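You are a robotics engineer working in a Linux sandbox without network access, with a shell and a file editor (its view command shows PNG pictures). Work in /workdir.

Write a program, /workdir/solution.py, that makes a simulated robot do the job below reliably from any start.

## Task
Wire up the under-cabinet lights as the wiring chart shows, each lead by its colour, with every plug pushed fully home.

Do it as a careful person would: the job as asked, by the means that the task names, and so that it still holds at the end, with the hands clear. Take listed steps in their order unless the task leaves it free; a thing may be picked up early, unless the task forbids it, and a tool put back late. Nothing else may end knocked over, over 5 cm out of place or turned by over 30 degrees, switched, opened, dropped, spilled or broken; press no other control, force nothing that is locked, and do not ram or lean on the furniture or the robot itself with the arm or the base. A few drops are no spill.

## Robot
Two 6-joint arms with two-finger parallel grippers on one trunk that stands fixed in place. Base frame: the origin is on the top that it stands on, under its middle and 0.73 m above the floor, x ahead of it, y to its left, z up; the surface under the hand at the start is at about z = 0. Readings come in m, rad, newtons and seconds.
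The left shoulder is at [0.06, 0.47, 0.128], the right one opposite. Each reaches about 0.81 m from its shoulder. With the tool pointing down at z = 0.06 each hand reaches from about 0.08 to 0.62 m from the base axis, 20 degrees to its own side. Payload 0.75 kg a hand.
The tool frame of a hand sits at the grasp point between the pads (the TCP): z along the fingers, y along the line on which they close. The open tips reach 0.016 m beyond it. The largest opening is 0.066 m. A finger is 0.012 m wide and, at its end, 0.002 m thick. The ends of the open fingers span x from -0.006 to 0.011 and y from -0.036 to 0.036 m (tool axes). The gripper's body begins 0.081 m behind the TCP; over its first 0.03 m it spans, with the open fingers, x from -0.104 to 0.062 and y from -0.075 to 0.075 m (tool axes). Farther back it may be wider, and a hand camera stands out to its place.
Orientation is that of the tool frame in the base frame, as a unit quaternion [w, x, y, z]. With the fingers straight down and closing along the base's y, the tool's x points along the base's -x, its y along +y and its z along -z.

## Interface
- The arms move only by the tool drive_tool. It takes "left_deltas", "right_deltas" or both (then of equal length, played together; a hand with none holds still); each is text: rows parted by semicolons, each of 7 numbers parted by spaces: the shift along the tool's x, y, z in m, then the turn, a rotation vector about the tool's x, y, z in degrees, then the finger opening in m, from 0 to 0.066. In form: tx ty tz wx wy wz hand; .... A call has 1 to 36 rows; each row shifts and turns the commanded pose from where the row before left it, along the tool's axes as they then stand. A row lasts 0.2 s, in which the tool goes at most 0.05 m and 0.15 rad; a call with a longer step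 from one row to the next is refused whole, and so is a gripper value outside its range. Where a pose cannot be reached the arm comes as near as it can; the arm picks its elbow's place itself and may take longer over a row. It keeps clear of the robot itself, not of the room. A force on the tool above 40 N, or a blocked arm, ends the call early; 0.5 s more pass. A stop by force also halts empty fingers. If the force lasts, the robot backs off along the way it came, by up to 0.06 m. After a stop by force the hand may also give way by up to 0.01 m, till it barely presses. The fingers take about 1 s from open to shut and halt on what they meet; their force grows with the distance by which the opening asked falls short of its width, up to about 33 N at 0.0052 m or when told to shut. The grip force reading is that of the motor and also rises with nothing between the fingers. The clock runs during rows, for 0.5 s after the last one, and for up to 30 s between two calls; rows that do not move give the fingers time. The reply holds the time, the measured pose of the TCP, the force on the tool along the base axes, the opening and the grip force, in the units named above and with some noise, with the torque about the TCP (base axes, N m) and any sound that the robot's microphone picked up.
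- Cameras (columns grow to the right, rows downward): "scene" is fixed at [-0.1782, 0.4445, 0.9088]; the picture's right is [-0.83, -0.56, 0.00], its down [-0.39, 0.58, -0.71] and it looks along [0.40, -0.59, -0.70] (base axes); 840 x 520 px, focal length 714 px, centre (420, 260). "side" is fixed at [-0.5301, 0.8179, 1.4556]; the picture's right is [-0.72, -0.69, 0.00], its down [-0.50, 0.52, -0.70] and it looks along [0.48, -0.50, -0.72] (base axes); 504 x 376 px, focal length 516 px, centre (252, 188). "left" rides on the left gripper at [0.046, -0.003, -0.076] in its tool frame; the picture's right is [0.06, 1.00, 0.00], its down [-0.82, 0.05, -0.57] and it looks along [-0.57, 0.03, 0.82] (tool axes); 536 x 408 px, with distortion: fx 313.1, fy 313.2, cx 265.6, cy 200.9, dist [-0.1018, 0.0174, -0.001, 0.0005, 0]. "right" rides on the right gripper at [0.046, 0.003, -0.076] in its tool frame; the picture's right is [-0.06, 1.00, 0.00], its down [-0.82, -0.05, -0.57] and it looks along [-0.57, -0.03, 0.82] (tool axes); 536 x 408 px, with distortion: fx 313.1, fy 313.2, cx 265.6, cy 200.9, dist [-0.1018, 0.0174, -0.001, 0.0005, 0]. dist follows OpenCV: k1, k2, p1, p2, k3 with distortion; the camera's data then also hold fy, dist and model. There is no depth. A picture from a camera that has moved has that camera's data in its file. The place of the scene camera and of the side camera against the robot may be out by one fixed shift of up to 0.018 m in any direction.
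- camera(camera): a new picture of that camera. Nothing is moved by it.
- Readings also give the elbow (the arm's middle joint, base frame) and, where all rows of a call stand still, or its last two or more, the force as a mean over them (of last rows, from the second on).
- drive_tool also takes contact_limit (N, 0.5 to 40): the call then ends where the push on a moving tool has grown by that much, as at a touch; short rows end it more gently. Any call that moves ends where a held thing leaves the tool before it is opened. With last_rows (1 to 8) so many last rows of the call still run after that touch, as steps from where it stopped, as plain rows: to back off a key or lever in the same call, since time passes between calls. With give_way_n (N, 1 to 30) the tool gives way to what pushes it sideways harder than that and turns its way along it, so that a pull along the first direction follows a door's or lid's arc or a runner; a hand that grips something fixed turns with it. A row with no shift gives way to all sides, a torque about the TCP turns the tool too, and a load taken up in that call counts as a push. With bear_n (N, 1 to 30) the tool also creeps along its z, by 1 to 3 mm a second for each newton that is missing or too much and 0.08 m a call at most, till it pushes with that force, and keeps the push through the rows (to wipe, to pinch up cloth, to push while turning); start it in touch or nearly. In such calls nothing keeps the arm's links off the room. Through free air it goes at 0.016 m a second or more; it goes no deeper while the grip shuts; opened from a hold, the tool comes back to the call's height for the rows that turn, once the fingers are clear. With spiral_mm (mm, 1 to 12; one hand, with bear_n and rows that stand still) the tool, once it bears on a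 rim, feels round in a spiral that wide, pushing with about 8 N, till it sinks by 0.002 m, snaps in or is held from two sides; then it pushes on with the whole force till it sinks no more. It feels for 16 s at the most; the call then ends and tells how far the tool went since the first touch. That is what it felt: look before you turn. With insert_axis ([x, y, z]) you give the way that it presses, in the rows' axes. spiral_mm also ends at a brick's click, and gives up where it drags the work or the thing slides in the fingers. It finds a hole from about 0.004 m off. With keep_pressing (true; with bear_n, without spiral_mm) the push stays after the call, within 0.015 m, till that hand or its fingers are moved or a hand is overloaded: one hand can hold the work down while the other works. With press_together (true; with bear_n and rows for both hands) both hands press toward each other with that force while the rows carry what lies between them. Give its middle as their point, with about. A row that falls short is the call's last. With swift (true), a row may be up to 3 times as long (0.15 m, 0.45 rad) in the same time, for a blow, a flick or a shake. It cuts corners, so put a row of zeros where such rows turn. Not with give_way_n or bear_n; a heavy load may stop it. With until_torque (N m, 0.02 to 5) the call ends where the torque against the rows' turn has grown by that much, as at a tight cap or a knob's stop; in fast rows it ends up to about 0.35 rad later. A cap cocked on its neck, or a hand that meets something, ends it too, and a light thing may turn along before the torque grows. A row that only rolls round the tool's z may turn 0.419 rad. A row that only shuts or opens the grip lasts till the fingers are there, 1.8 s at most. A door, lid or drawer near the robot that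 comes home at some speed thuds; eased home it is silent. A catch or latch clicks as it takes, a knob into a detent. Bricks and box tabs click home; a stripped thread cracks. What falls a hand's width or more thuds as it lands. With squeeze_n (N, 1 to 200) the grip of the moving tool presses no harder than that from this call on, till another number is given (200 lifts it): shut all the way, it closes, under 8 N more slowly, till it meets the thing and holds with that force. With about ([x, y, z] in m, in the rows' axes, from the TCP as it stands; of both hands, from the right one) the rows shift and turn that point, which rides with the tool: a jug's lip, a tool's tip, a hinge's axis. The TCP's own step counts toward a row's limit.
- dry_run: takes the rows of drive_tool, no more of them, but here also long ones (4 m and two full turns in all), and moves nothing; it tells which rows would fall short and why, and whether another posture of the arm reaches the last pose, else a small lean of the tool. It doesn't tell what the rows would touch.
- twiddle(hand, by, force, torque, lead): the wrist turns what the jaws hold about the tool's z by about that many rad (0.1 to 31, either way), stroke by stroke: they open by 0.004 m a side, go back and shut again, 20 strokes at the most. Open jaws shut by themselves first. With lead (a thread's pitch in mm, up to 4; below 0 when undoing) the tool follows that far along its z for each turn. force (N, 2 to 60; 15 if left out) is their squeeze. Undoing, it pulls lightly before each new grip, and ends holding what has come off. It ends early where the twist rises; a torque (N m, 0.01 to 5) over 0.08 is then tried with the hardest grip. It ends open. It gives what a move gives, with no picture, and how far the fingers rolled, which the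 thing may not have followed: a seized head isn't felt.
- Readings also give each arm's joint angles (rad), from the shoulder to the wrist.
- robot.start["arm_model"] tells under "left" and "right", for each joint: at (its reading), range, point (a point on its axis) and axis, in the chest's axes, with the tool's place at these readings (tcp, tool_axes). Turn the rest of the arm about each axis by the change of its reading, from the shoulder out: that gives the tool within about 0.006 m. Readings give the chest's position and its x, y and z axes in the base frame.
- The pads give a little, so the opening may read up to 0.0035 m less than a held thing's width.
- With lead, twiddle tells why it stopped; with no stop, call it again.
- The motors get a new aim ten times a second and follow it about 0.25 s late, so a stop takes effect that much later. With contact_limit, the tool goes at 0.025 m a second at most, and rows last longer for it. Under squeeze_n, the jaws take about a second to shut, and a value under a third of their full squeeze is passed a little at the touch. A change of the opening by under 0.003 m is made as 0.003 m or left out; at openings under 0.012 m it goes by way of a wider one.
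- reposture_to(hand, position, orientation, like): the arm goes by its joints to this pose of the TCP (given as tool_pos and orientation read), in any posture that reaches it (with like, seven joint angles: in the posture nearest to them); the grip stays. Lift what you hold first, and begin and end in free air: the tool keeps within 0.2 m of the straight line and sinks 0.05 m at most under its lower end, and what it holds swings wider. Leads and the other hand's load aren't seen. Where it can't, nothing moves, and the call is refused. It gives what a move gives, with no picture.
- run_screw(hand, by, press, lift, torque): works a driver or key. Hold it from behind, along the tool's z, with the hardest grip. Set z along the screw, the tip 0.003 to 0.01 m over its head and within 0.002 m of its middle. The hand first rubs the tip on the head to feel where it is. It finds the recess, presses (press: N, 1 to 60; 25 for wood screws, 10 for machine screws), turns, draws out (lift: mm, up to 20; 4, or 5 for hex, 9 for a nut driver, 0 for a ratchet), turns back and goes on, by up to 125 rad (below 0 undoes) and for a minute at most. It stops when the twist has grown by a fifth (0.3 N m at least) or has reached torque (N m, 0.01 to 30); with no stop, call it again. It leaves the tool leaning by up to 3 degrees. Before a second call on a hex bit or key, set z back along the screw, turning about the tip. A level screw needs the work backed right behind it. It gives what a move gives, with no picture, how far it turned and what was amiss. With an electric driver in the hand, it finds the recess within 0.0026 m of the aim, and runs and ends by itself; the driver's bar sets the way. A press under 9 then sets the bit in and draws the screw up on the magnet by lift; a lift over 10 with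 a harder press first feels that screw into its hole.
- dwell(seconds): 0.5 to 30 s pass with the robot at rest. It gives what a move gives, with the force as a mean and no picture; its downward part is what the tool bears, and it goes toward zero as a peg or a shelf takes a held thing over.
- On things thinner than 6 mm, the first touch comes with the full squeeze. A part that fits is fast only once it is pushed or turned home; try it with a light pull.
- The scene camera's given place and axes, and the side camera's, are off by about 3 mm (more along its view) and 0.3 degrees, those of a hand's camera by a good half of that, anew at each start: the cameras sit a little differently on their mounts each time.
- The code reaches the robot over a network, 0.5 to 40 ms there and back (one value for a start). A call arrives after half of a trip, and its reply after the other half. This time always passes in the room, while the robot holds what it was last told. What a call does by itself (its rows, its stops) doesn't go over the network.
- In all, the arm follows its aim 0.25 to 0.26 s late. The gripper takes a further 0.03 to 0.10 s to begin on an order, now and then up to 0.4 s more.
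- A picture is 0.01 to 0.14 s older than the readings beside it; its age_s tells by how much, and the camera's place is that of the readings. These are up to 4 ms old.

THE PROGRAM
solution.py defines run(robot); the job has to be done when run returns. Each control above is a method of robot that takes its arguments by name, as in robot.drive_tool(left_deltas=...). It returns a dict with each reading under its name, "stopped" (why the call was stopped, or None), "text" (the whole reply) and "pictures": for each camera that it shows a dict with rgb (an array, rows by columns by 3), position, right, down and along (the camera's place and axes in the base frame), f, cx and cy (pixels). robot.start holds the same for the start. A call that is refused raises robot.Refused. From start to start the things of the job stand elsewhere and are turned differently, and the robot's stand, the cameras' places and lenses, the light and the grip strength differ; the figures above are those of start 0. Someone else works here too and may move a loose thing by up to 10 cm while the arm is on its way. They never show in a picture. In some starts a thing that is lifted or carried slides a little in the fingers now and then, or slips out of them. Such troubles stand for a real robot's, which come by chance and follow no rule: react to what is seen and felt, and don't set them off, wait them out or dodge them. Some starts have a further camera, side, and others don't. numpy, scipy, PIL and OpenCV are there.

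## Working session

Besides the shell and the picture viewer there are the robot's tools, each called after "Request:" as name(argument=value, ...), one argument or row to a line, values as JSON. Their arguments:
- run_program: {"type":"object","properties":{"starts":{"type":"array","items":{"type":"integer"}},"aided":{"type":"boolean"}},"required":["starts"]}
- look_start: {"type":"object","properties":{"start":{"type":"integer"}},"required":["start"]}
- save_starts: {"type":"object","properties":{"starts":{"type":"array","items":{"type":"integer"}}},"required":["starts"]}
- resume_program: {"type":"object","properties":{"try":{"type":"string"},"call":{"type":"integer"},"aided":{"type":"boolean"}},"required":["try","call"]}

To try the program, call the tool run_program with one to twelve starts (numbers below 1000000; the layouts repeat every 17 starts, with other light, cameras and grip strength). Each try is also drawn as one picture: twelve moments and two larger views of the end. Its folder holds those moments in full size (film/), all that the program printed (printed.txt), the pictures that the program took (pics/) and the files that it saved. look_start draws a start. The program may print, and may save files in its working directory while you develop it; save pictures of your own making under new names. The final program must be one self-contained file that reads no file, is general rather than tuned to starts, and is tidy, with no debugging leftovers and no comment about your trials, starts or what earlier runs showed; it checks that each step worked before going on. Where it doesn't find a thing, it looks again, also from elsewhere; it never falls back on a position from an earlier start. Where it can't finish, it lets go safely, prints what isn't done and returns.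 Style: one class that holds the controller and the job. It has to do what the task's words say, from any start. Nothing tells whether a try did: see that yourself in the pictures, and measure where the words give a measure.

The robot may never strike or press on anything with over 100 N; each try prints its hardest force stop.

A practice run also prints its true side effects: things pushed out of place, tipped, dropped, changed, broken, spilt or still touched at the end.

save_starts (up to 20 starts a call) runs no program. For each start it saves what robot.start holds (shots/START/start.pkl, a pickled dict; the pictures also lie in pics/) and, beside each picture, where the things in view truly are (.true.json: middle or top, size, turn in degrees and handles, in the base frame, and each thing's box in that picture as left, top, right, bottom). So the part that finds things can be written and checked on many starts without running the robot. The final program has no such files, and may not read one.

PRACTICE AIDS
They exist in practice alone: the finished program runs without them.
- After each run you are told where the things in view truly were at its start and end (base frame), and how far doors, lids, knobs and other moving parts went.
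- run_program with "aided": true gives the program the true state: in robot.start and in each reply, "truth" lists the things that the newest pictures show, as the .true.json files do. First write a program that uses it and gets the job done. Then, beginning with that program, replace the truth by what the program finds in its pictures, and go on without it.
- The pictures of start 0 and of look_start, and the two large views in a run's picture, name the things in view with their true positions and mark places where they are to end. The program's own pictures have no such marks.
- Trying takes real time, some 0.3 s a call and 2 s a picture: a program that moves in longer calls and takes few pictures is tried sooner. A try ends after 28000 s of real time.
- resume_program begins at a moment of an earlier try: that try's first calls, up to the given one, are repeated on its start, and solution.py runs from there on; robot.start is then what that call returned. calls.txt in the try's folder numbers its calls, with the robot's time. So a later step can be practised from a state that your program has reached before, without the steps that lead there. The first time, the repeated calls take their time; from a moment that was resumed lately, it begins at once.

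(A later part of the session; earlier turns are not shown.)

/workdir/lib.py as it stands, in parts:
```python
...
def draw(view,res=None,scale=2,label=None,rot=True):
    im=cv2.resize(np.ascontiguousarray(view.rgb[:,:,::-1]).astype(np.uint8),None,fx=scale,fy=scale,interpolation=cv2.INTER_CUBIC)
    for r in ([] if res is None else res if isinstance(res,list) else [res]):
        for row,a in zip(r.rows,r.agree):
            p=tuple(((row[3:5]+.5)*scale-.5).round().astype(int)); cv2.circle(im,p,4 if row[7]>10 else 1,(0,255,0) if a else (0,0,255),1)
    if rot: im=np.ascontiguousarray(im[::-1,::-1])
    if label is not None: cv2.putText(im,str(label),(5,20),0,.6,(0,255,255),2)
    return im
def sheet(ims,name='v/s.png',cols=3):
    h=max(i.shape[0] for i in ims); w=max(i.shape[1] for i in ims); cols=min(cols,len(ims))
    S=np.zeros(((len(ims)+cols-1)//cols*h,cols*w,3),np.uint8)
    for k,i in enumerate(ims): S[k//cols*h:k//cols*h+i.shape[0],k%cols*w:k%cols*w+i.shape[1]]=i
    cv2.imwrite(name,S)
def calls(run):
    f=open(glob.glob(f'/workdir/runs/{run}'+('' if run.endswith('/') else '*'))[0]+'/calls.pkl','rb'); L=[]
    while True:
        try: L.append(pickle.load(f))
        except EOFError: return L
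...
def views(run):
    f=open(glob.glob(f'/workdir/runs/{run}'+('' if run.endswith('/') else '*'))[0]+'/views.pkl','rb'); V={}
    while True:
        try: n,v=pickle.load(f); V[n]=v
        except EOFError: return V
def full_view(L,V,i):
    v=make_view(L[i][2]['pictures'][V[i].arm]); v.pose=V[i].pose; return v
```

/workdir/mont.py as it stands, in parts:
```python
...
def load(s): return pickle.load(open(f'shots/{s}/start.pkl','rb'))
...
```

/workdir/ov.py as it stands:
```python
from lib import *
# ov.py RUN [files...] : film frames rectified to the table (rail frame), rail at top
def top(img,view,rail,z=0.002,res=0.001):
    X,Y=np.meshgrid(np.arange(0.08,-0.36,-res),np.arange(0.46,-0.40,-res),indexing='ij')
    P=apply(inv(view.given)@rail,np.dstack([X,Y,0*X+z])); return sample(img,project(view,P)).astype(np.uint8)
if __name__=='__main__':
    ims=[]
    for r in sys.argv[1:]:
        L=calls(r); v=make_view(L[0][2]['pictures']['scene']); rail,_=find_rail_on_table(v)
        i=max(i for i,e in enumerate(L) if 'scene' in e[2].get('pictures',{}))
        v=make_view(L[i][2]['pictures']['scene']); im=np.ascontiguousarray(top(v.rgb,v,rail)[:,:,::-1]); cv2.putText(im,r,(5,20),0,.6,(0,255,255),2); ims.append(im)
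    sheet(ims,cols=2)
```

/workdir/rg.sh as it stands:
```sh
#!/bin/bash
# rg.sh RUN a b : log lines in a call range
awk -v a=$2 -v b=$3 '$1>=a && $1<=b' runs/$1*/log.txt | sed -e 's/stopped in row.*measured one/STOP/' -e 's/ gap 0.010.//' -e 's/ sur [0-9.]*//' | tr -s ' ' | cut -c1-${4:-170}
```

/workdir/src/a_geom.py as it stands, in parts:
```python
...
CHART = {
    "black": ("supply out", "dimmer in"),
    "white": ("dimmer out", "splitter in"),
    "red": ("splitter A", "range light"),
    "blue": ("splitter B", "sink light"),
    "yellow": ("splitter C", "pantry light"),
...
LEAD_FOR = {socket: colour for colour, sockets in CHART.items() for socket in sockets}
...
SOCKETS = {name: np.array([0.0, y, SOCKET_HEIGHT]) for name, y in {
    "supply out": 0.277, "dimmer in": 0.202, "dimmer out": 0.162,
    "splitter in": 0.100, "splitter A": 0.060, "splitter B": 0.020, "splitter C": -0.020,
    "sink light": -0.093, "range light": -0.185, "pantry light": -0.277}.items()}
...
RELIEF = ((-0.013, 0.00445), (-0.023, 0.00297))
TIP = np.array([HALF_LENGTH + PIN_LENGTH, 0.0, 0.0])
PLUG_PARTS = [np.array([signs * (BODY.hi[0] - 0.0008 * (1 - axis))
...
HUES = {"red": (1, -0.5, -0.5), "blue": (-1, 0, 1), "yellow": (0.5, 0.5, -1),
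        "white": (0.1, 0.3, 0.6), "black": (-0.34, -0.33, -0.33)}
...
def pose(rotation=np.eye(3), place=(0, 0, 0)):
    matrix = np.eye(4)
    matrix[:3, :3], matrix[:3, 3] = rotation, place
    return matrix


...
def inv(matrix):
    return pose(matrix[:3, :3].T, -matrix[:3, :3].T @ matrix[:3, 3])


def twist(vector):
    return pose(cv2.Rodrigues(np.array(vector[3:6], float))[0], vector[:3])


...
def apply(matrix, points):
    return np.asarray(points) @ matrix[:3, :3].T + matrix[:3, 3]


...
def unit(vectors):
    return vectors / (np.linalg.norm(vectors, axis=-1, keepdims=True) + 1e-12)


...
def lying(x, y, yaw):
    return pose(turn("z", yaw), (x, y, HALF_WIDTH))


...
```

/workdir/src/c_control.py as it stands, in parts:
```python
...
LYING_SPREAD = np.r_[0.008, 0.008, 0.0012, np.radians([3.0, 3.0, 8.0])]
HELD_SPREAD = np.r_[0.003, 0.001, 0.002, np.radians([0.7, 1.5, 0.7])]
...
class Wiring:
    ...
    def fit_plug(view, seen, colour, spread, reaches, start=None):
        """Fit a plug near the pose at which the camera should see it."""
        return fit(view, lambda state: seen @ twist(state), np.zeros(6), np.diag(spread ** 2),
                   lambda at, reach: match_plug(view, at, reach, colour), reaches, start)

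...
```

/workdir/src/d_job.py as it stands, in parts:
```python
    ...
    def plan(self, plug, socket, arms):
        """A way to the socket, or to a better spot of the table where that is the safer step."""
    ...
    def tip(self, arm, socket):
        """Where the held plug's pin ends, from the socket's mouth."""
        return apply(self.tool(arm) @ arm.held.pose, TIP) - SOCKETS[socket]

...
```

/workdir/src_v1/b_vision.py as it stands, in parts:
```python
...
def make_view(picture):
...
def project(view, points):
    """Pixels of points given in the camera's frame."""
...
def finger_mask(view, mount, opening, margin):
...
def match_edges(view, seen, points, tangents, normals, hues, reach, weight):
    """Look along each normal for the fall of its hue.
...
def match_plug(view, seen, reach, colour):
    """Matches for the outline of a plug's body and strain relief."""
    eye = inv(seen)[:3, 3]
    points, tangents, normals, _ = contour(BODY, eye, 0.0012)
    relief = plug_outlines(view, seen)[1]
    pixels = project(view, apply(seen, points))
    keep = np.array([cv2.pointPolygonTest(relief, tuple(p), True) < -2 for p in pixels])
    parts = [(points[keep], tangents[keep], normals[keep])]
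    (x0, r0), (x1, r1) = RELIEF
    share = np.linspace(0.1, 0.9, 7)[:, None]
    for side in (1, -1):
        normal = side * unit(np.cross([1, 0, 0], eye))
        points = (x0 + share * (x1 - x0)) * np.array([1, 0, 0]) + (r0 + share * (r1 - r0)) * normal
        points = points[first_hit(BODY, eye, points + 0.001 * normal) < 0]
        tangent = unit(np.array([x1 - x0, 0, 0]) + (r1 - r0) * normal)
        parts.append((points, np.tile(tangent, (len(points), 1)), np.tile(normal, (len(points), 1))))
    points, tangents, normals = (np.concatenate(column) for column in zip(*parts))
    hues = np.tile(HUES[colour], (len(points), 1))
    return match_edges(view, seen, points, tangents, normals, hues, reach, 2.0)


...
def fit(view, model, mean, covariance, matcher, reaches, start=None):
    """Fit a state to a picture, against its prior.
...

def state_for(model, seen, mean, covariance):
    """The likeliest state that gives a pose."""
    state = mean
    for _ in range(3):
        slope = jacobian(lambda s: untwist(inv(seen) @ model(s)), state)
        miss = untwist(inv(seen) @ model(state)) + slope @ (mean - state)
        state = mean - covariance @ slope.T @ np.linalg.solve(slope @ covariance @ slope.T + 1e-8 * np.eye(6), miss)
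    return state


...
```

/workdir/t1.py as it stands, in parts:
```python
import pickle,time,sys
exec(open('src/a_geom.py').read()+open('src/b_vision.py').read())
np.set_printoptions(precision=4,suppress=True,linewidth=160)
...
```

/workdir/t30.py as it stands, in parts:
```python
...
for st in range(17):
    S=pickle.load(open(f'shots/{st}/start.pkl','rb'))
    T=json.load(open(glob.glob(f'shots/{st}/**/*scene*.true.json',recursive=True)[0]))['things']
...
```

```bash
cd /workdir && ./rg.sh 008_start5 222 290 150 | grep -E "held" | cut -c1-140 | head -24; cat > t31.py <<'E'
from lib import *
ims=[]
for run,idx in eval(sys.argv[1]):
  L=calls(run); V=views(run)
  for i in idx:
    v=full_view(L,V,i); h=V[i].held; seen=inv(V[i].mount)@h.pose
    r=Wiring.fit_plug(v,seen,h.colour,HELD_SPREAD*.01,(3,))
    c=project(v,seen[:3,3]); v.rgb=255*(v.rgb/255)**.5; im=draw(v,r,4,rot=False)
    x,y=np.clip((c*4).astype(int)-[190,260],0,[536*4-380,408*4-560]); im=np.ascontiguousarray(im[y:y+560,x:x+380][::-1,::-1])
    cv2.putText(im,str(i),(5,20),0,.6,(0,255,255),2); ims.append(im)
sheet(ims,cols=4)
E
python3 t31.py "[('008_start5',[174,177,234,237,269,272]),('008_start3',[28,31])]"
```

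```text
234 look l 1 sh 0.61 sup 38 so 1 held [0.6 0.2 0.8] [0.0 -0.3 0.1] sh 0.52 sup 62
237 look l 1 sh 0.46 sup 33 so 1 held [0.7 0.0 0.7] [0.1 -0.3 -0.4] sh 0.35 sup 24 tip [-15.8 4.1 -11.3] ang [0.8 0.4 -0.3]
239 look l 1 sh 0.55 sup 33 so 1 held [0.6 0.1 0.7] [0.1 -0.3 -0.2] sh 0.43 sup 38 tip [-11.9 4.1 -2.6] ang [0.7 1.0 0.6]
241 look l 1 sh 0.63 sup 40 so 1 held [1.0 0.4 0.5] [-0.2 -0.6 0.6] sh 0.14 sup 15 tip [-4.5 0.3 0.6] ang [0.1 0.1 0.2]
269 look l 1 sh 0.95 sup 42 so 1 held [-0.7 0.4 0.3] [-0.1 0.9 0.9] sh 0.35 sup 42
272 look l 1 sh 0.72 sup 44 so 1 held [0.7 0.4 1.6] [-0.1 0.2 0.5] sh 0.29 sup 33 tip [-19.2 -2.4 3.5] ang [-0.3 -0.8 -0.7]
274 look l 1 sh 0.71 sup 43 so 1 held [1.2 0.2 4.5] [0.1 -0.2 0.2] sh 0.28 sup 32 tip [-8.7 -1.4 2.2] ang [0.1 -0.3 -0.6]
276 look l 1 sh 0.72 sup 45 so 1 held [1.3 0.3 3.1] [-0.0 -0.2 0.2] sh 0.33 sup 38 tip [-2.4 1.7 -1.5] ang [-0.1 0.2 -0.1]
278 look l 1 sh 0.59 sup 45 so 1 held [0.8 0.2 1.9] [-0.2 0.0 0.1] sh 0.34 sup 36 tip [-1.6 -0.4 -1.8] ang [-0.6 0.3 -0.1]
280 look l 1 sh 0.56 sup 46 so 1 held [0.7 0.3 1.2] [-0.1 0.2 0.1] sh 0.35 sup 38 tip [-3.1 1.2 -0.7] ang [0.2 0.4 0.4]
282 look l 1 sh 0.60 sup 42 so 1 held [1.3 0.3 3.2] [-0.0 -0.1 0.3] sh 0.34 sup 38 tip [-3.3 1.7 -1.0] ang [0.6 -0.2 0.1]
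284 look l 1 sh 0.63 sup 44 so 1 held [1.3 0.3 3.7] [0.0 -0.2 0.3] sh 0.33 sup 36 tip [-3.8 0.6 -0.7] ang [0.2 0.0 0.2]
286 look l 1 sh 0.64 sup 21 so 0 held [1.0 0.2 2.3] [-0.0 0.0 0.0] sh 0.31 sup 32 tip [3.4 -1.3 1.5] ang [-0.5 0.3 -0.1]
288 look l 0 sh 0.45 sup 11 so 0 held [1.5 0.3 2.5] [-0.0 -0.1 0.2] sh 0.34 sup 34 tip [4.0 -2.1 -3.8] ang [-0.2 0.1 -0.6]
290 look l 0 sh 0.46 sup 10 so 0 held [1.7 0.2 3.2] [0.1 -0.1 0.3] sh 0.30 sup 30 tip [4.0 -3.4 -4.1] ang [0.2 -0.1 -0.2]
```

View /workdir/v/s.png

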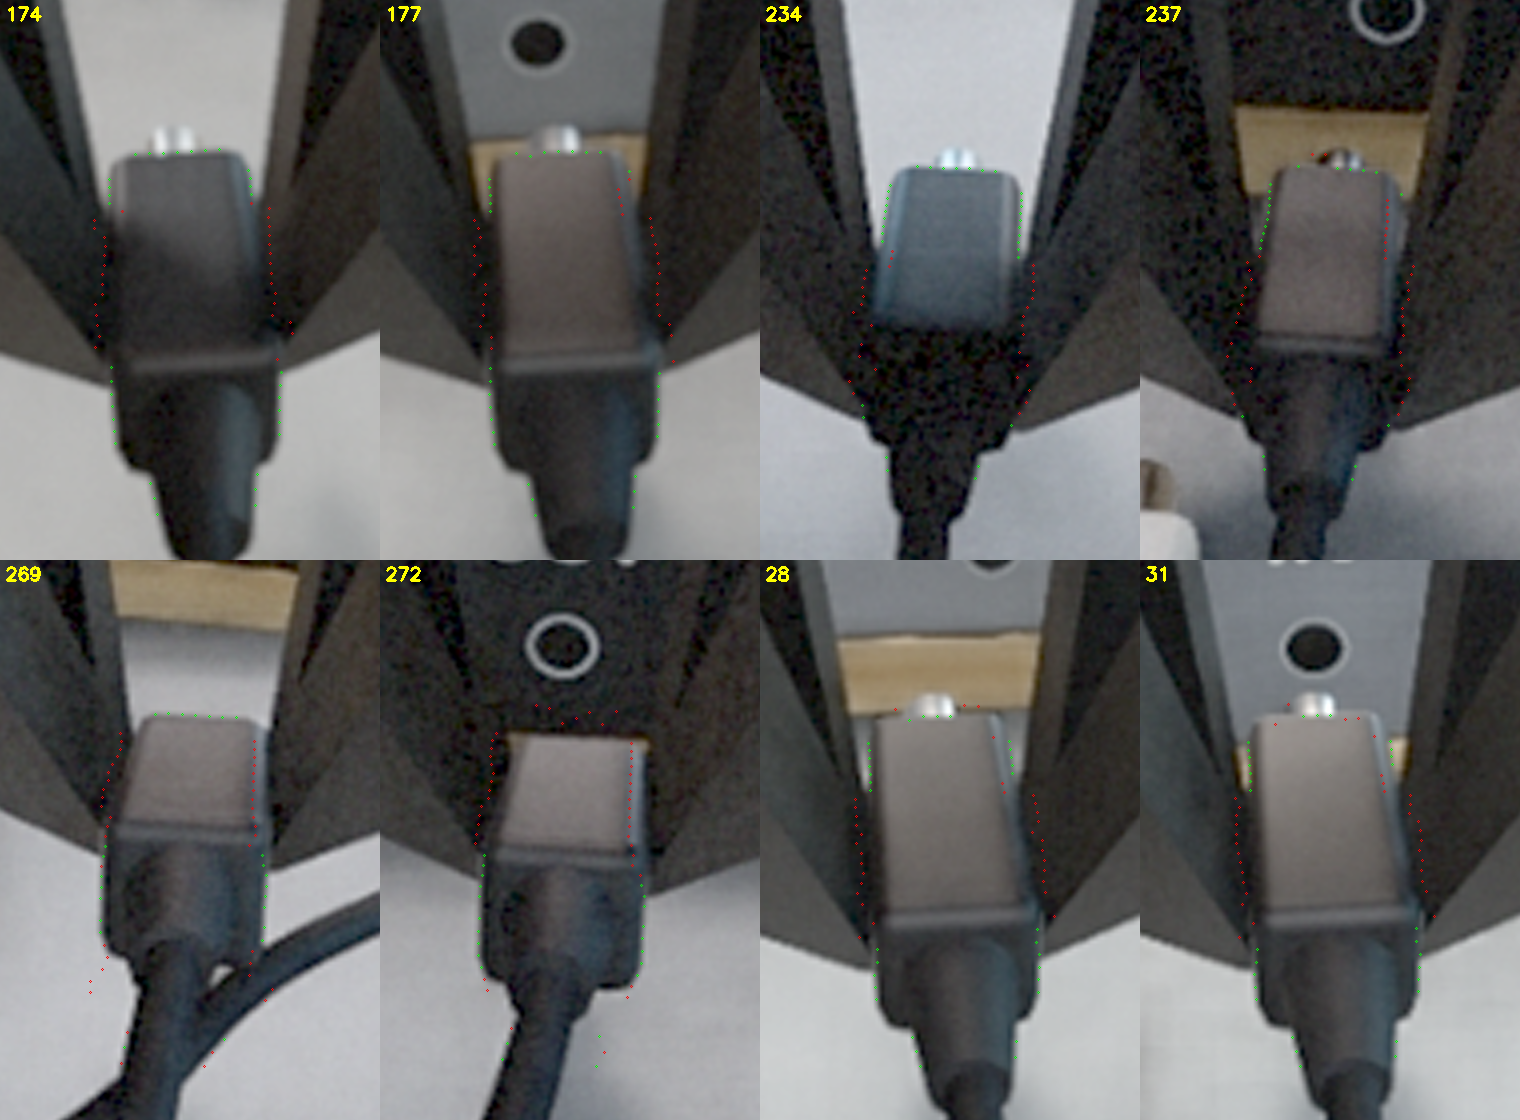

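```bash
cd /workdir && cat > t32.py <<'E'
from lib import *
R={}
for run in ('007_start0','008_start1','008_start3','008_start5'):
    L=calls(run); V=views(run)
    for i,x in V.items():
        h=x.held
        if not h or not h.firm or i>520: continue
        v=full_view(L,V,i); seen=inv(x.mount)@h.pose
        y=np.linspace(-.004,.004,7); r=.0015*(1-np.sqrt(.5))
        P=np.column_stack([0*y-.0134+r,y,0*y+.00595-r])
        rows=match_edges(v,seen,P,np.tile([0,1.,0],(7,1)),np.tile([-.7,0,-.7],(7,1)),np.tile([.33,.34,.33],(7,1)),6,1.)
        miss=((rows[:,3:5]-project(v,apply(seen,rows[:,:3])))*rows[:,5:7]).sum(1)
        R.setdefault((run[-1],h.colour),[]).append((np.median(miss),rows[:,7].mean()))
for k,a in sorted(R.items(),key=lambda t:t[0][::-1]):
    a=np.array(a); print(k,len(a),'miss px',np.percentile(a[:,0],[10,50,90]).round(1),'w',np.percentile(a[:,1],[10,50]).round(2))
E
python3 t32.py
```

```text
('0', 'black') 15 miss px [3.3 4.2 4.7] w [0.25 0.49]
('3', 'black') 19 miss px [2.7 3.2 4.2] w [0.36 0.55]
('5', 'black') 43 miss px [-4.9 -1.   4.1] w [0.   0.31]
('0', 'blue') 13 miss px [2.8 3.9 4.7] w [0.28 0.4 ]
('1', 'blue') 27 miss px [2.7 4.1 4.5] w [0.26 0.41]
('3', 'blue') 13 miss px [2.5 3.3 5.1] w [0.35 0.53]
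('5', 'blue') 13 miss px [3.7 4.2 4.6] w [0.23 0.31]
('0', 'red') 15 miss px [2.9 3.1 4. ] w [0.27 0.45]
('1', 'red') 24 miss px [3.7 3.9 4.7] w [0.24 0.43]
('3', 'red') 14 miss px [3.5 3.7 4.5] w [0.47 0.56]
('5', 'red') 7 miss px [3.4 3.7 4.4] w [0.37 0.42]
('0', 'white') 14 miss px [3.7 4.1 5. ] w [0.08 0.13]
('1', 'white') 60 miss px [0.6 3.7 4.6] w [0.03 0.11]
('3', 'white') 19 miss px [-3.5  4.   6.5] w [0.   0.17]
('5', 'white') 12 miss px [4.  4.7 5. ] w [0.07 0.13]
('0', 'yellow') 15 miss px [3.5 3.9 4.3] w [0.19 0.3 ]
('3', 'yellow') 17 miss px [2.9 3.8 4.5] w [0.19 0.32]
('5', 'yellow') 9 miss px [4.8 5.  5. ] w [0.13 0.14]
```

```bash
cd /workdir && rm -rf src_v2 && cp -r src src_v2 && python3 - <<'E'
s=open('src/b_vision.py').read()
s=s.replace('''    """Matches for the outline of a plug's body and strain relief."""''','''    """Matches for the outline of a plug's body and strain relief, and for the top of its rear face."""''')
s=s.replace('''    hues = np.tile(HUES[colour], (len(points), 1))
    return match_edges(view, seen, points, tangents, normals, hues, reach, 2.0)
''','''    rows = match_edges(view, seen, points, tangents, normals, np.tile(HUES[colour], (len(points), 1)), reach, 2.0)
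    if unit(eye - CREASE[0])[0] > -0.3:
        return rows
    tangents, normals, hues = np.tile([[(0, 1, 0)], [(0, 0, -1)], [(0.6, 0.6, 0.6)]], (1, len(CREASE), 1))
    return np.concatenate([rows, match_edges(view, seen, CREASE, tangents, normals, hues, reach, 2.0)])
''')
s=s.replace('''def state_for(model, seen, mean, covariance):''','''def fit_plug(view, seen, colour, spread, reaches, starts=(np.zeros(6),)):
    """Fit a plug near the pose at which the camera should see it: the best fit from any of the starts."""
    fits = [fit(view, lambda state: seen @ twist(state), np.zeros(6), np.diag(spread ** 2),
                lambda at, reach: match_plug(view, at, reach, colour), reaches, start) for start in starts]
    return max(fits, key=lambda each: each.support - each.surprise ** 2)


def state_for(model, seen, mean, covariance):''')
open('src/b_vision.py','w').write(s)
s=open('src/a_geom.py').read()
s=s.replace('''TIP = np.array''','''CREASE = np.array([(-0.0134, y, 0.0046) for y in np.linspace(-0.004, 0.004, 8)])
TIP = np.array''')
open('src/a_geom.py','w').write(s)
E
cat > t33.py <<'E'
from lib import *
SP=np.r_[0.003, 0.001, 0.003, np.radians([0.7, 8, 0.7])]
ST=[np.r_[x,0,z,0,np.radians(p),0] for x,z,p in product((0,),(0,-.003,.003),(0,-10,10,-20,20))]
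for run in sys.argv[1:]:
    L=calls(run); V=views(run); G=[]; last=None
    for i,x in V.items():
        h=x.held
        if not h or not h.firm: last=None; continue
        if last is None: G.append([]); 
        last=i
        if len(G[-1])>=5 or len(G)>13: continue
        v=full_view(L,V,i)
        if h.colour=='black': v.hidden=finger_mask(v,x.mount,x.gap,0)
        t=time.time(); r=fit_plug(v,inv(x.mount)@h.gripped,h.colour,SP,(8,5,3,2),ST); t=time.time()-t
        G[-1].append((i,h.colour,r,apply(twist(r.state),TIP)-TIP))
    for g in G:
        if g: print(g[0][0],g[0][1][:3],' | '.join('%.1f %.1f %.0f %.0f/%.0f'%(tip[0]*1e3,tip[2]*1e3,np.degrees(r.state[4]),r.share*100,r.support) for i,c,r,tip in g))
print(t)
E
python3 t33.py 008_start5 008_start1
```

```text
30 blu 1.0 -0.2 -1 90/119 | 0.8 -0.1 -0 93/127 | 0.7 0.1 -1 92/128 | 0.4 0.2 -0 93/128 | 0.1 0.3 -0 90/125
68 blu 1.0 -0.1 -1 90/121 | 1.3 -0.3 -1 100/132 | 1.1 -0.2 -0 96/128 | 1.3 -0.3 -1 93/125 | 1.1 -0.2 -0 95/126
102 yel 0.7 0.7 -3 85/127 | 0.8 0.2 -1 93/133 | 0.6 0.5 -1 93/133 | 0.3 0.6 -1 92/130 | 0.5 0.6 -1 91/131
140 red 1.1 0.2 -1 100/141 | 0.3 0.7 -0 87/126 | 0.4 0.6 -0 93/135 | 0.3 0.7 -0 89/125 | 0.3 0.7 -0 91/128
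174 bla 1.0 0.0 -1 100/56 | 0.8 0.0 -1 100/54 | 0.8 -0.0 -0 97/52 | 1.0 -0.1 -1 94/51 | 1.0 -0.1 -1 94/49
234 bla 1.0 1.0 -2 65/30 | 0.8 0.9 -1 90/28 | 0.8 0.9 -1 81/25 | 0.6 7.1 -10 63/30
269 bla -1.7 1.1 -1 51/41 | -0.8 9.9 -14 48/39 | 0.7 5.9 -5 53/38 | 0.5 5.4 -7 44/38 | 0.7 2.3 -1 51/34
355 yel 1.4 0.2 -1 71/99
387 bla 2.3 -1.4 16 61/36 | 0.4 -6.8 24 65/33
418 bla 2.7 6.6 -3 70/29 | 2.7 4.6 0 50/22 | 1.5 -1.6 10 69/22 | 4.4 2.8 -2 67/21
463 whi 1.2 -0.1 -2 95/135 | 1.2 -0.3 -1 97/132 | 1.0 0.0 -1 92/129 | 1.0 -0.1 -1 99/134 | 0.9 -0.1 -1 99/136
495 whi 0.7 -0.8 1 90/122 | 1.5 -0.7 -0 97/130 | 1.5 -0.5 -1 96/133 | 1.1 -0.3 -1 99/134 | 0.8 -0.1 -1 92/127
529 bla -0.6 -1.9 11 96/48 | 0.3 4.0 -3 51/36 | 0.5 0.6 7 81/38 | 1.1 3.2 3 82/35 | 0.3 4.5 -10 44/31
30 blu 0.6 0.3 -1 100/133 | 0.8 0.4 -1 100/137 | 0.7 0.5 -1 99/135 | 0.3 0.7 -1 100/135 | -0.0 0.8 -0 95/130
94 blu 1.3 -0.0 -2 97/130 | 0.9 0.0 -0 92/129 | 0.8 0.2 -1 91/127 | 0.5 0.3 -0 91/128 | 0.0 -0.4 2 90/125
146 red 1.5 -0.5 -2 100/143 | 1.3 -0.3 -2 93/129 | 0.7 0.1 -1 95/135 | 0.8 -0.1 -1 95/136 | 0.6 -1.0 2 91/133
189 red 4.2 -0.4 -2 99/136
220 red 1.1 -0.0 -1 99/142 | 0.8 0.3 -1 92/137 | 1.0 0.4 -1 92/135 | 0.7 0.6 -1 93/137 | 0.9 0.4 -1 93/139
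302 whi 2.6 -1.8 -2 74/100 | 1.5 -1.0 -2 88/121 | 1.0 -0.6 -2 89/122 | 0.5 -0.4 -2 90/125 | 0.8 -0.6 -1 89/124
368 whi 0.5 0.1 -2 82/110 | 1.2 -0.4 -1 93/127 | 1.1 -0.4 -1 95/128 | 1.0 -0.4 -1 92/128 | 0.9 -0.3 -1 96/129
484 whi -0.6 -0.3 1 83/113 | -0.6 0.5 -2 86/120 | -1.1 1.1 -3 86/124 | -0.4 0.2 -1 93/131 | -1.0 0.6 -1 88/125
596 bla -1.1 4.7 -15 65/59 | 0.4 -0.2 -0 100/62 | 0.4 -0.2 -0 100/68 | 0.4 -0.2 -0 97/69 | 0.3 -0.1 -0 97/65
686 bla -0.1 -0.3 2 78/31 | 0.3 -0.2 0 85/40 | 0.2 -0.2 0 85/40 | 0.6 -0.5 0 85/41 | 0.8 1.2 -2 81/33
748 yel 5.1 -2.2 -1 81/109 | 4.3 -0.2 -6 77/115 | 4.0 0.4 -8 77/114 | 3.4 -1.0 -0 75/107 | 2.8 0.9 -7 71/104
828 yel 0.9 -0.8 -2 88/118 | 1.4 -1.3 -1 100/138 | 1.4 -1.3 -1 100/137 | 1.4 -1.2 -1 100/138 | 0.9 -2.6 2 97/134
1245 whi 1.2 -0.8 -1 89/120 | 1.2 -0.7 -1 95/129 | 0.8 -0.4 -1 99/135 | 0.7 -0.4 -1 97/133 | 0.8 -0.4 -1 99/135
0.15745973587036133
```

```bash
cd /workdir && cat > t34.py <<'E'
from lib import *
import re
WIDE=np.r_[0.006,0.006,0.012,np.radians([25,20,8])]
ST=[np.r_[0,0,z,np.radians([r,p]),0] for z,r,p in product((0,.005,.011,.018,.026),(0,-30,30),(0,-20,20))]
ims=[]
for run in sys.argv[1:]:
    L=calls(run); V=views(run); log=open(glob.glob(f'runs/{run}*/log.txt')[0]).read().split('\n'); plan=None; seen_=set()
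    for l in log:
        m=re.match(r'(\d+) PLAN (\w+) \((-?\d+),(-?\d+),(-?\d+)\)',l)
        if m: plan=m; fresh=True
        m=re.match(r'(\d+) +lying',l)
        if m and fresh:
            fresh=False; i=int(m[1]); col=plan[2]; P=lying(int(plan[3])/1e3,int(plan[4])/1e3,int(plan[5])); v=full_view(L,V,i); v.hidden=finger_mask(v,V[i].mount,V[i].gap,3)
            f=fit_plug(v,inv(v.pose)@P,col,LYING_SPREAD,(20,14,10,6,4,2))
            T=[t for t in L[i][2]['truth'] if t['name']==col+' plug']; t=min(T,key=lambda t:np.linalg.norm(apply(V[i].base,t['centre'])-P[:3,3]))
            if f.share>.85 and t['centre'][2]<.0075: continue
            t0=time.time(); r=fit_plug(v,inv(v.pose)@P,col,WIDE,(12,8,5,3,2),ST); Q=P@twist(r.state)
            print(run[-1],i,col[:3],'flat %.2f/%.0f'%(f.share,f.support),'free %.2f/%.0f'%(r.share,r.support),'z %.1f'%(Q[2,3]*1e3),'rpy',np.degrees(r.state[3:]).round(),'true z',t['centre'][2],t.get('tilt'),'%.1fs'%(time.time()-t0))
            if r.share<.8 or t['centre'][2]>.012:
                c=project(v,(inv(v.pose)@Q)[:3,3]); v.rgb=255*(v.rgb/255)**.7; im=draw(v,r,2,rot=False); x,y=np.clip((c*2).astype(int)-[120,150],0,[536*2-240,408*2-300]); im=np.ascontiguousarray(im[y:y+300,x:x+240][::-1,::-1]); cv2.putText(im,run[-1]+':'+str(i),(5,20),0,.6,(0,255,255),2); ims.append(im)
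sheet(ims[:21],cols=7)
E
python3 t34.py 008_start5 008_start1 008_start3 007_start0
```

```text
5 259 bla flat 1.00/136 free 1.00/136 z 8.0 rpy [-4. 19.  0.] true z 0.011 70 0.6s
5 377 bla flat 0.63/80 free 0.81/104 z 9.4 rpy [-12.  25.  13.] true z 0.013 61 0.6s
5 408 bla flat 1.00/132 free 1.00/134 z 9.6 rpy [ 0. 23.  2.] true z 0.01 70 0.6s
5 441 yel flat 0.99/150 free 1.00/152 z 13.1 rpy [11. -5.  1.] true z 0.013 96 0.6s
5 489 whi flat 0.94/132 free 0.99/139 z 9.5 rpy [-0.  8. -3.] true z 0.008 84 0.6s
5 519 bla flat 0.68/93 free 0.97/123 z 7.1 rpy [ 0. 17. -3.] true z 0.01 72 0.6s
5 607 yel flat 0.75/109 free 0.75/109 z 6.8 rpy [-3.  1. -2.] true z 0.006 90 0.6s
5 621 bla flat 0.73/101 free 0.99/134 z 9.2 rpy [-1. 24.  6.] true z 0.01 71 0.6s
5 648 bla flat 0.68/96 free 0.99/134 z 9.4 rpy [-5. 25.  5.] true z 0.011 70 0.6s
5 677 yel flat 0.72/104 free 0.74/109 z 5.9 rpy [2. 8. 0.] true z 0.006 90 0.6s
5 719 yel flat 0.99/141 free 1.00/140 z 9.3 rpy [-0. 16.  3.] true z 0.009 75 0.6s
5 775 bla flat 0.55/73 free 0.93/114 z 7.2 rpy [ 7. 17.  0.] true z 0.011 73 0.6s
5 805 bla flat 0.19/14 free 0.39/32 z 6.3 rpy [ 23. -10.  -5.] true z 0.011 77 0.6s
5 823 bla flat 0.23/34 free 0.53/71 z 5.7 rpy [-20.  74.  23.] true z 0.011 77 0.6s
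5 845 bla flat 0.38/53 free 0.88/120 z 6.9 rpy [18. 14.  8.] true z 0.011 77 0.6s
5 869 bla flat 0.22/25 free 0.78/104 z 12.1 rpy [  7.  23. -11.] true z 0.011 70 0.6s
5 895 bla flat 0.75/103 free 1.00/131 z 10.9 rpy [12. 19. -8.] true z 0.011 70 0.6s
5 917 bla flat 0.51/75 free 0.97/130 z 9.2 rpy [11. 19. -2.] true z 0.011 70 0.6s
5 949 bla flat 0.61/86 free 0.97/129 z 9.6 rpy [10. 21. -4.] true z 0.012 68 0.6s
5 999 bla flat 0.49/72 free 0.99/137 z 8.6 rpy [18. 14. -0.] true z 0.011 76 0.6s
5 1037 red flat 0.73/97 free 0.73/97 z 4.9 rpy [ 1.  1. -0.] true z 0.006 90 0.6s
1 738 yel flat 0.78/100 free 0.77/98 z 5.7 rpy [-2.  2.  2.] true z 0.006 90 0.7s
1 1185 whi flat 0.32/47 free 0.99/138 z 13.6 rpy [ 23.  31. -18.] true z 0.014 56 0.6s
1 1207 whi flat 0.25/38 free 1.00/140 z 18.2 rpy [22.  9. -5.] true z 0.016 82 0.6s
1 1213 whi flat 0.21/32 free 1.00/142 z 18.0 rpy [22. 10. -2.] true z 0.016 82 0.6s
1 1219 whi flat 0.22/34 free 1.00/144 z 18.6 rpy [22. 10. -2.] true z 0.016 82 0.6s
3 277 whi flat 0.86/126 free 1.00/140 z 9.8 rpy [ 0. 11. -4.] true z 0.008 80 0.6s
3 414 bla flat 0.54/55 free 0.75/84 z 4.2 rpy [0. 3. 6.] true z 0.006 90 0.6s
0 535 bla flat 0.61/62 free 0.66/67 z 4.6 rpy [1. 1. 0.] true z 0.006 90 0.6s
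```

View /workdir/v/s.png

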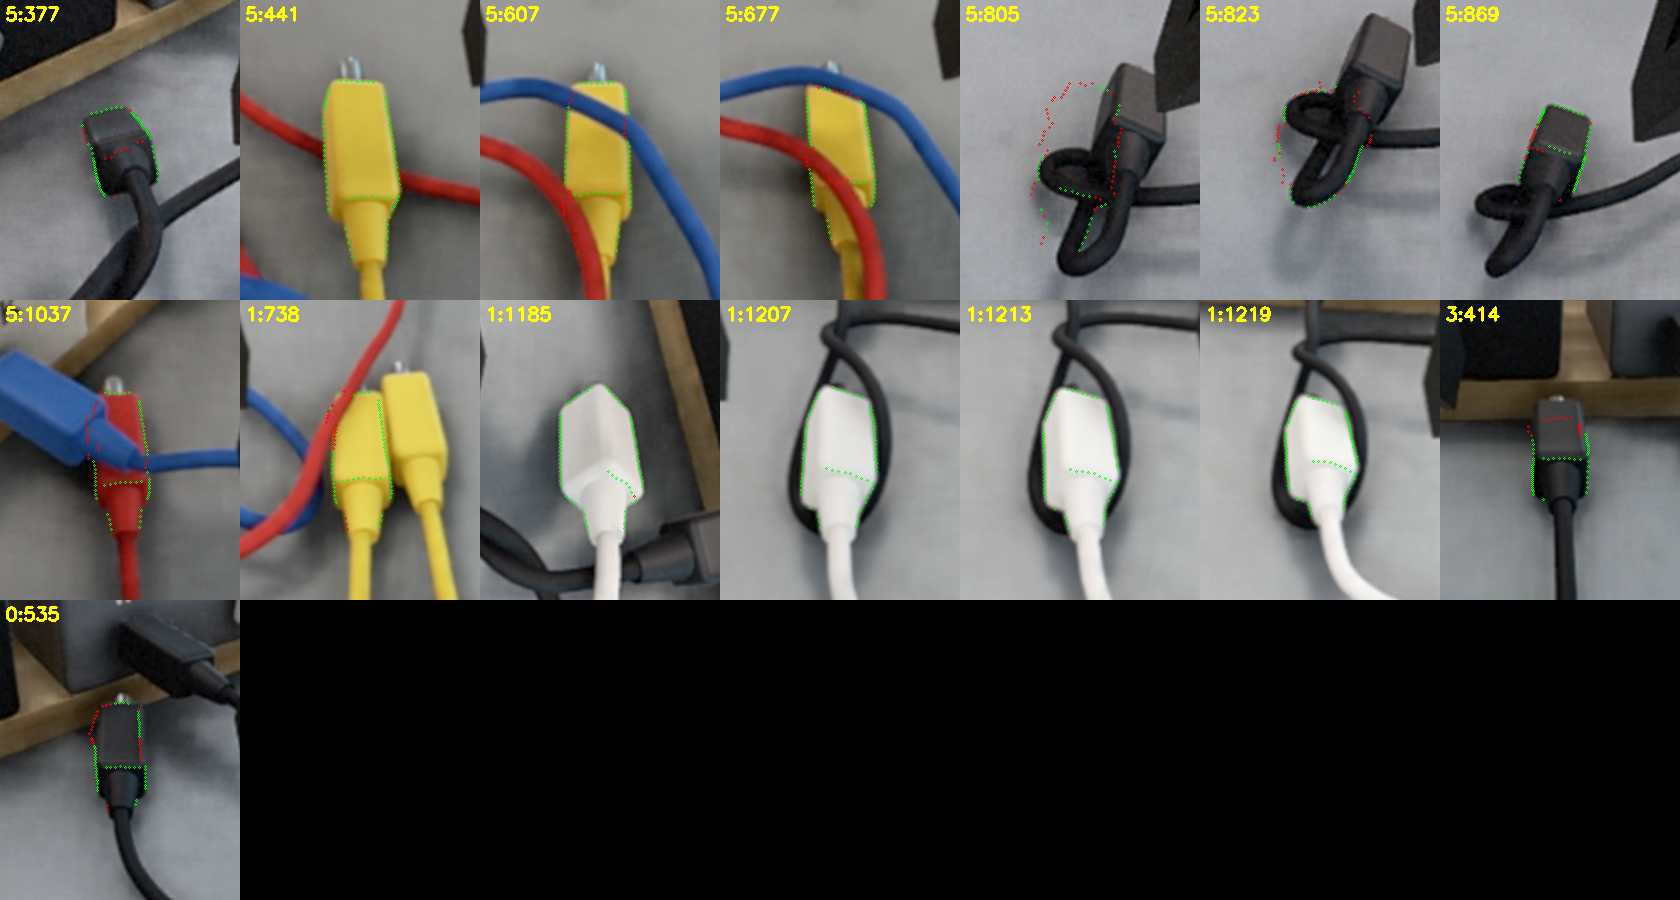

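```bash
cd /workdir && python3 - <<'E'
from ov import *
LAY=pickle.load(open('lay.pkl','rb')); ims=[]
for st in range(17):
    S=pickle.load(open(f'shots/{st}/start.pkl','rb')); v=make_view(S['pictures']['scene'])
    rail=pose(place=(.454,LAY[st]['oy'],0)); im=np.ascontiguousarray(top(v.rgb,v,rail,res=.0018)[:,:,::-1]); cv2.putText(im,str(st),(5,20),0,.6,(0,255,255),2); ims.append(im)
sheet(ims,cols=4)
E
```

```text
(no output)
```

View /workdir/v/s.png

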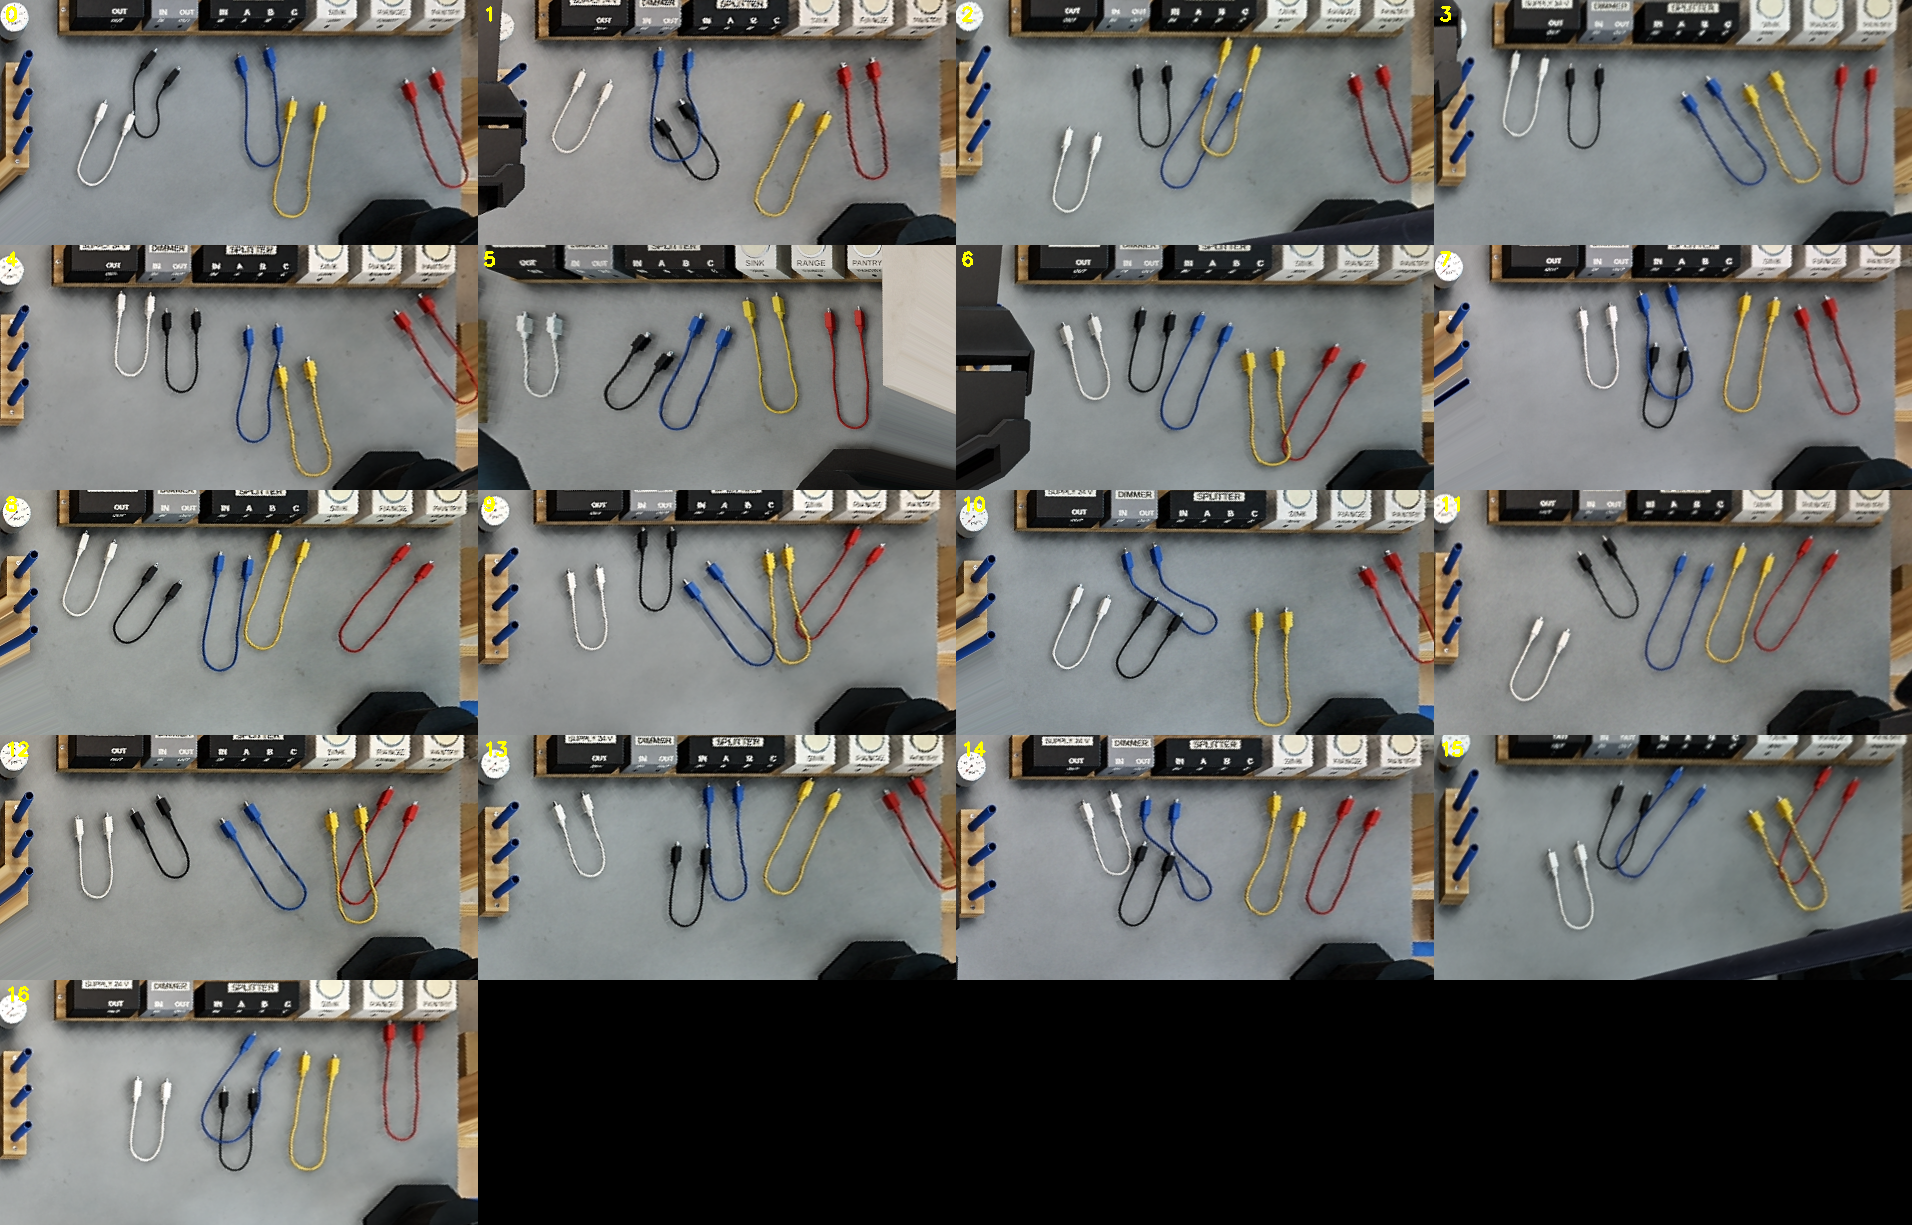

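```bash
cd /workdir && cat > t35.py <<'E'
from lib import *
from itertools import permutations
from functools import lru_cache
LAY=pickle.load(open('lay.pkl','rb'))
HALF={'black':.106,'white':.106,'red':.168,'blue':.168,'yellow':.168}
def leg(s):
    c=LEAD_FOR[s]; a,b=(SOCKETS[k][1] for k in CHART[c]); y=SOCKETS[s][1]; mid=(a+b)/2
    d=.036+np.sqrt(HALF[c]**2-((a-b)/2)**2); K=np.array([(0,y),(-.055,y),(-d+.018,mid+np.sign(y-mid)*.028),(-d,mid)])
    return np.concatenate([np.linspace(p,q,12) for p,q in zip(K,K[1:])])
def danger(s,P):
    B=apply(P,[(x,0,0) for x in(-.012,0,.012)])[:,:2]; d=np.linalg.norm(leg(s)[:,None]-B,axis=2).min()
    return np.clip((.035-d)/.02,0,1)
for st in range(17):
    S=[s for c in CHART for s in CHART[c]]; P=[lying(*p) for c in CHART for p in LAY[st][c]]
    C=np.array([[0 if i==j else danger(S[i],P[j]) for j in range(10)] for i in range(10)])
    for i in range(10):
        j=i^1; side=1 if i%2==0 else -1
        C[i,j]=3*np.clip((.045-side*(SOCKETS[S[i]][1]-P[j][1,3]))/.02,0,1)
    def solve(items,pen):
        @lru_cache(None)
        def f(rest,last):
            if not rest: return 0,()
            return min((sum(C[i,j] for j in rest if j!=i)+(pen if last is not None and last^1 in rest and i!=last^1 else 0)+f(rest-{i},i)[0],(i,)+f(rest-{i},i)[1]) for i in rest)
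        return f(frozenset(items),None)
    nm=lambda o:' '.join(LEAD_FOR[S[i]][:3]+'LR'[i%2] for i in o)
    a=solve(range(4,10),9); b=solve(range(4,10),.1); c=solve(range(4),9); d=solve(range(10),.1)
    print(st,'%.1f'%a[0],nm(a[1]),'| %.1f'%b[0],nm(b[1]),'| %.1f'%c[0],nm(c[1]),'| all %.1f'%d[0])
E
python3 t35.py
```

```text
0 2.3 bluR bluL yelL yelR redL redR | 1.6 bluR bluL yelL redL yelR redR | 1.0 whiR whiL blaL blaR | all 2.4
1 1.0 yelL yelR redL redR bluR bluL | 0.1 yelL redL redR bluR bluL yelR | 2.0 blaL blaR whiR whiL | all 2.1
2 0.6 bluL bluR redL redR yelL yelR | 0.6 bluL bluR redL redR yelL yelR | 0.0 blaL blaR whiR whiL | all 0.6
3 2.2 bluL bluR yelL yelR redL redR | 1.3 bluL bluR redL yelL yelR redR | 1.0 blaL blaR whiR whiL | all 1.4
4 3.0 yelL yelR bluL bluR redL redR | 2.9 yelL bluL redL redR yelR bluR | 1.2 blaL blaR whiR whiL | all 4.1
5 1.0 bluR bluL redL redR yelL yelR | 1.0 bluR bluL redL redR yelL yelR | 0.8 blaL blaR whiR whiL | all 1.8
6 1.5 yelL yelR bluR bluL redL redR | 1.5 yelL yelR bluR bluL redL redR | 1.9 blaL blaR whiR whiL | all 3.4
7 0.7 yelL yelR bluR bluL redL redR | 0.4 yelL bluR bluL redL redR yelR | 0.4 whiR whiL blaL blaR | all 1.3
8 0.7 bluR bluL redL redR yelL yelR | 0.7 bluR bluL redL redR yelL yelR | 1.0 blaL blaR whiR whiL | all 0.8
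9 0.9 yelL yelR bluR bluL redL redR | 0.9 yelL yelR bluR bluL redL redR | 1.1 blaL blaR whiR whiL | all 1.7
10 1.8 yelL yelR redL redR bluR bluL | 0.7 yelL redL redR bluR bluL yelR | 2.0 whiR whiL blaL blaR | all 2.1
11 1.9 bluL bluR redL redR yelL yelR | 1.9 bluL bluR redL redR yelL yelR | 0.0 blaL blaR whiR whiL | all 1.9
12 1.0 yelL yelR bluR bluL redL redR | 1.0 yelL yelR bluR bluL redL redR | 1.0 blaL blaR whiR whiL | all 1.1
13 1.8 bluR bluL redL redR yelL yelR | 1.1 yelL bluR bluL redL yelR redR | 1.0 blaL blaR whiR whiL | all 2.1
14 1.5 yelL yelR bluR bluL redL redR | 1.1 yelL bluR bluL redL redR yelR | 1.6 blaL blaR whiR whiL | all 1.5
15 1.6 yelL yelR bluR bluL redL redR | 1.6 yelL yelR bluR bluL redL redR | 1.2 blaL blaR whiR whiL | all 2.7
16 2.0 bluR bluL redL redR yelL yelR | 2.0 bluR bluL redL redR yelL yelR | 0.0 whiR whiL blaL blaR | all 2.0
```

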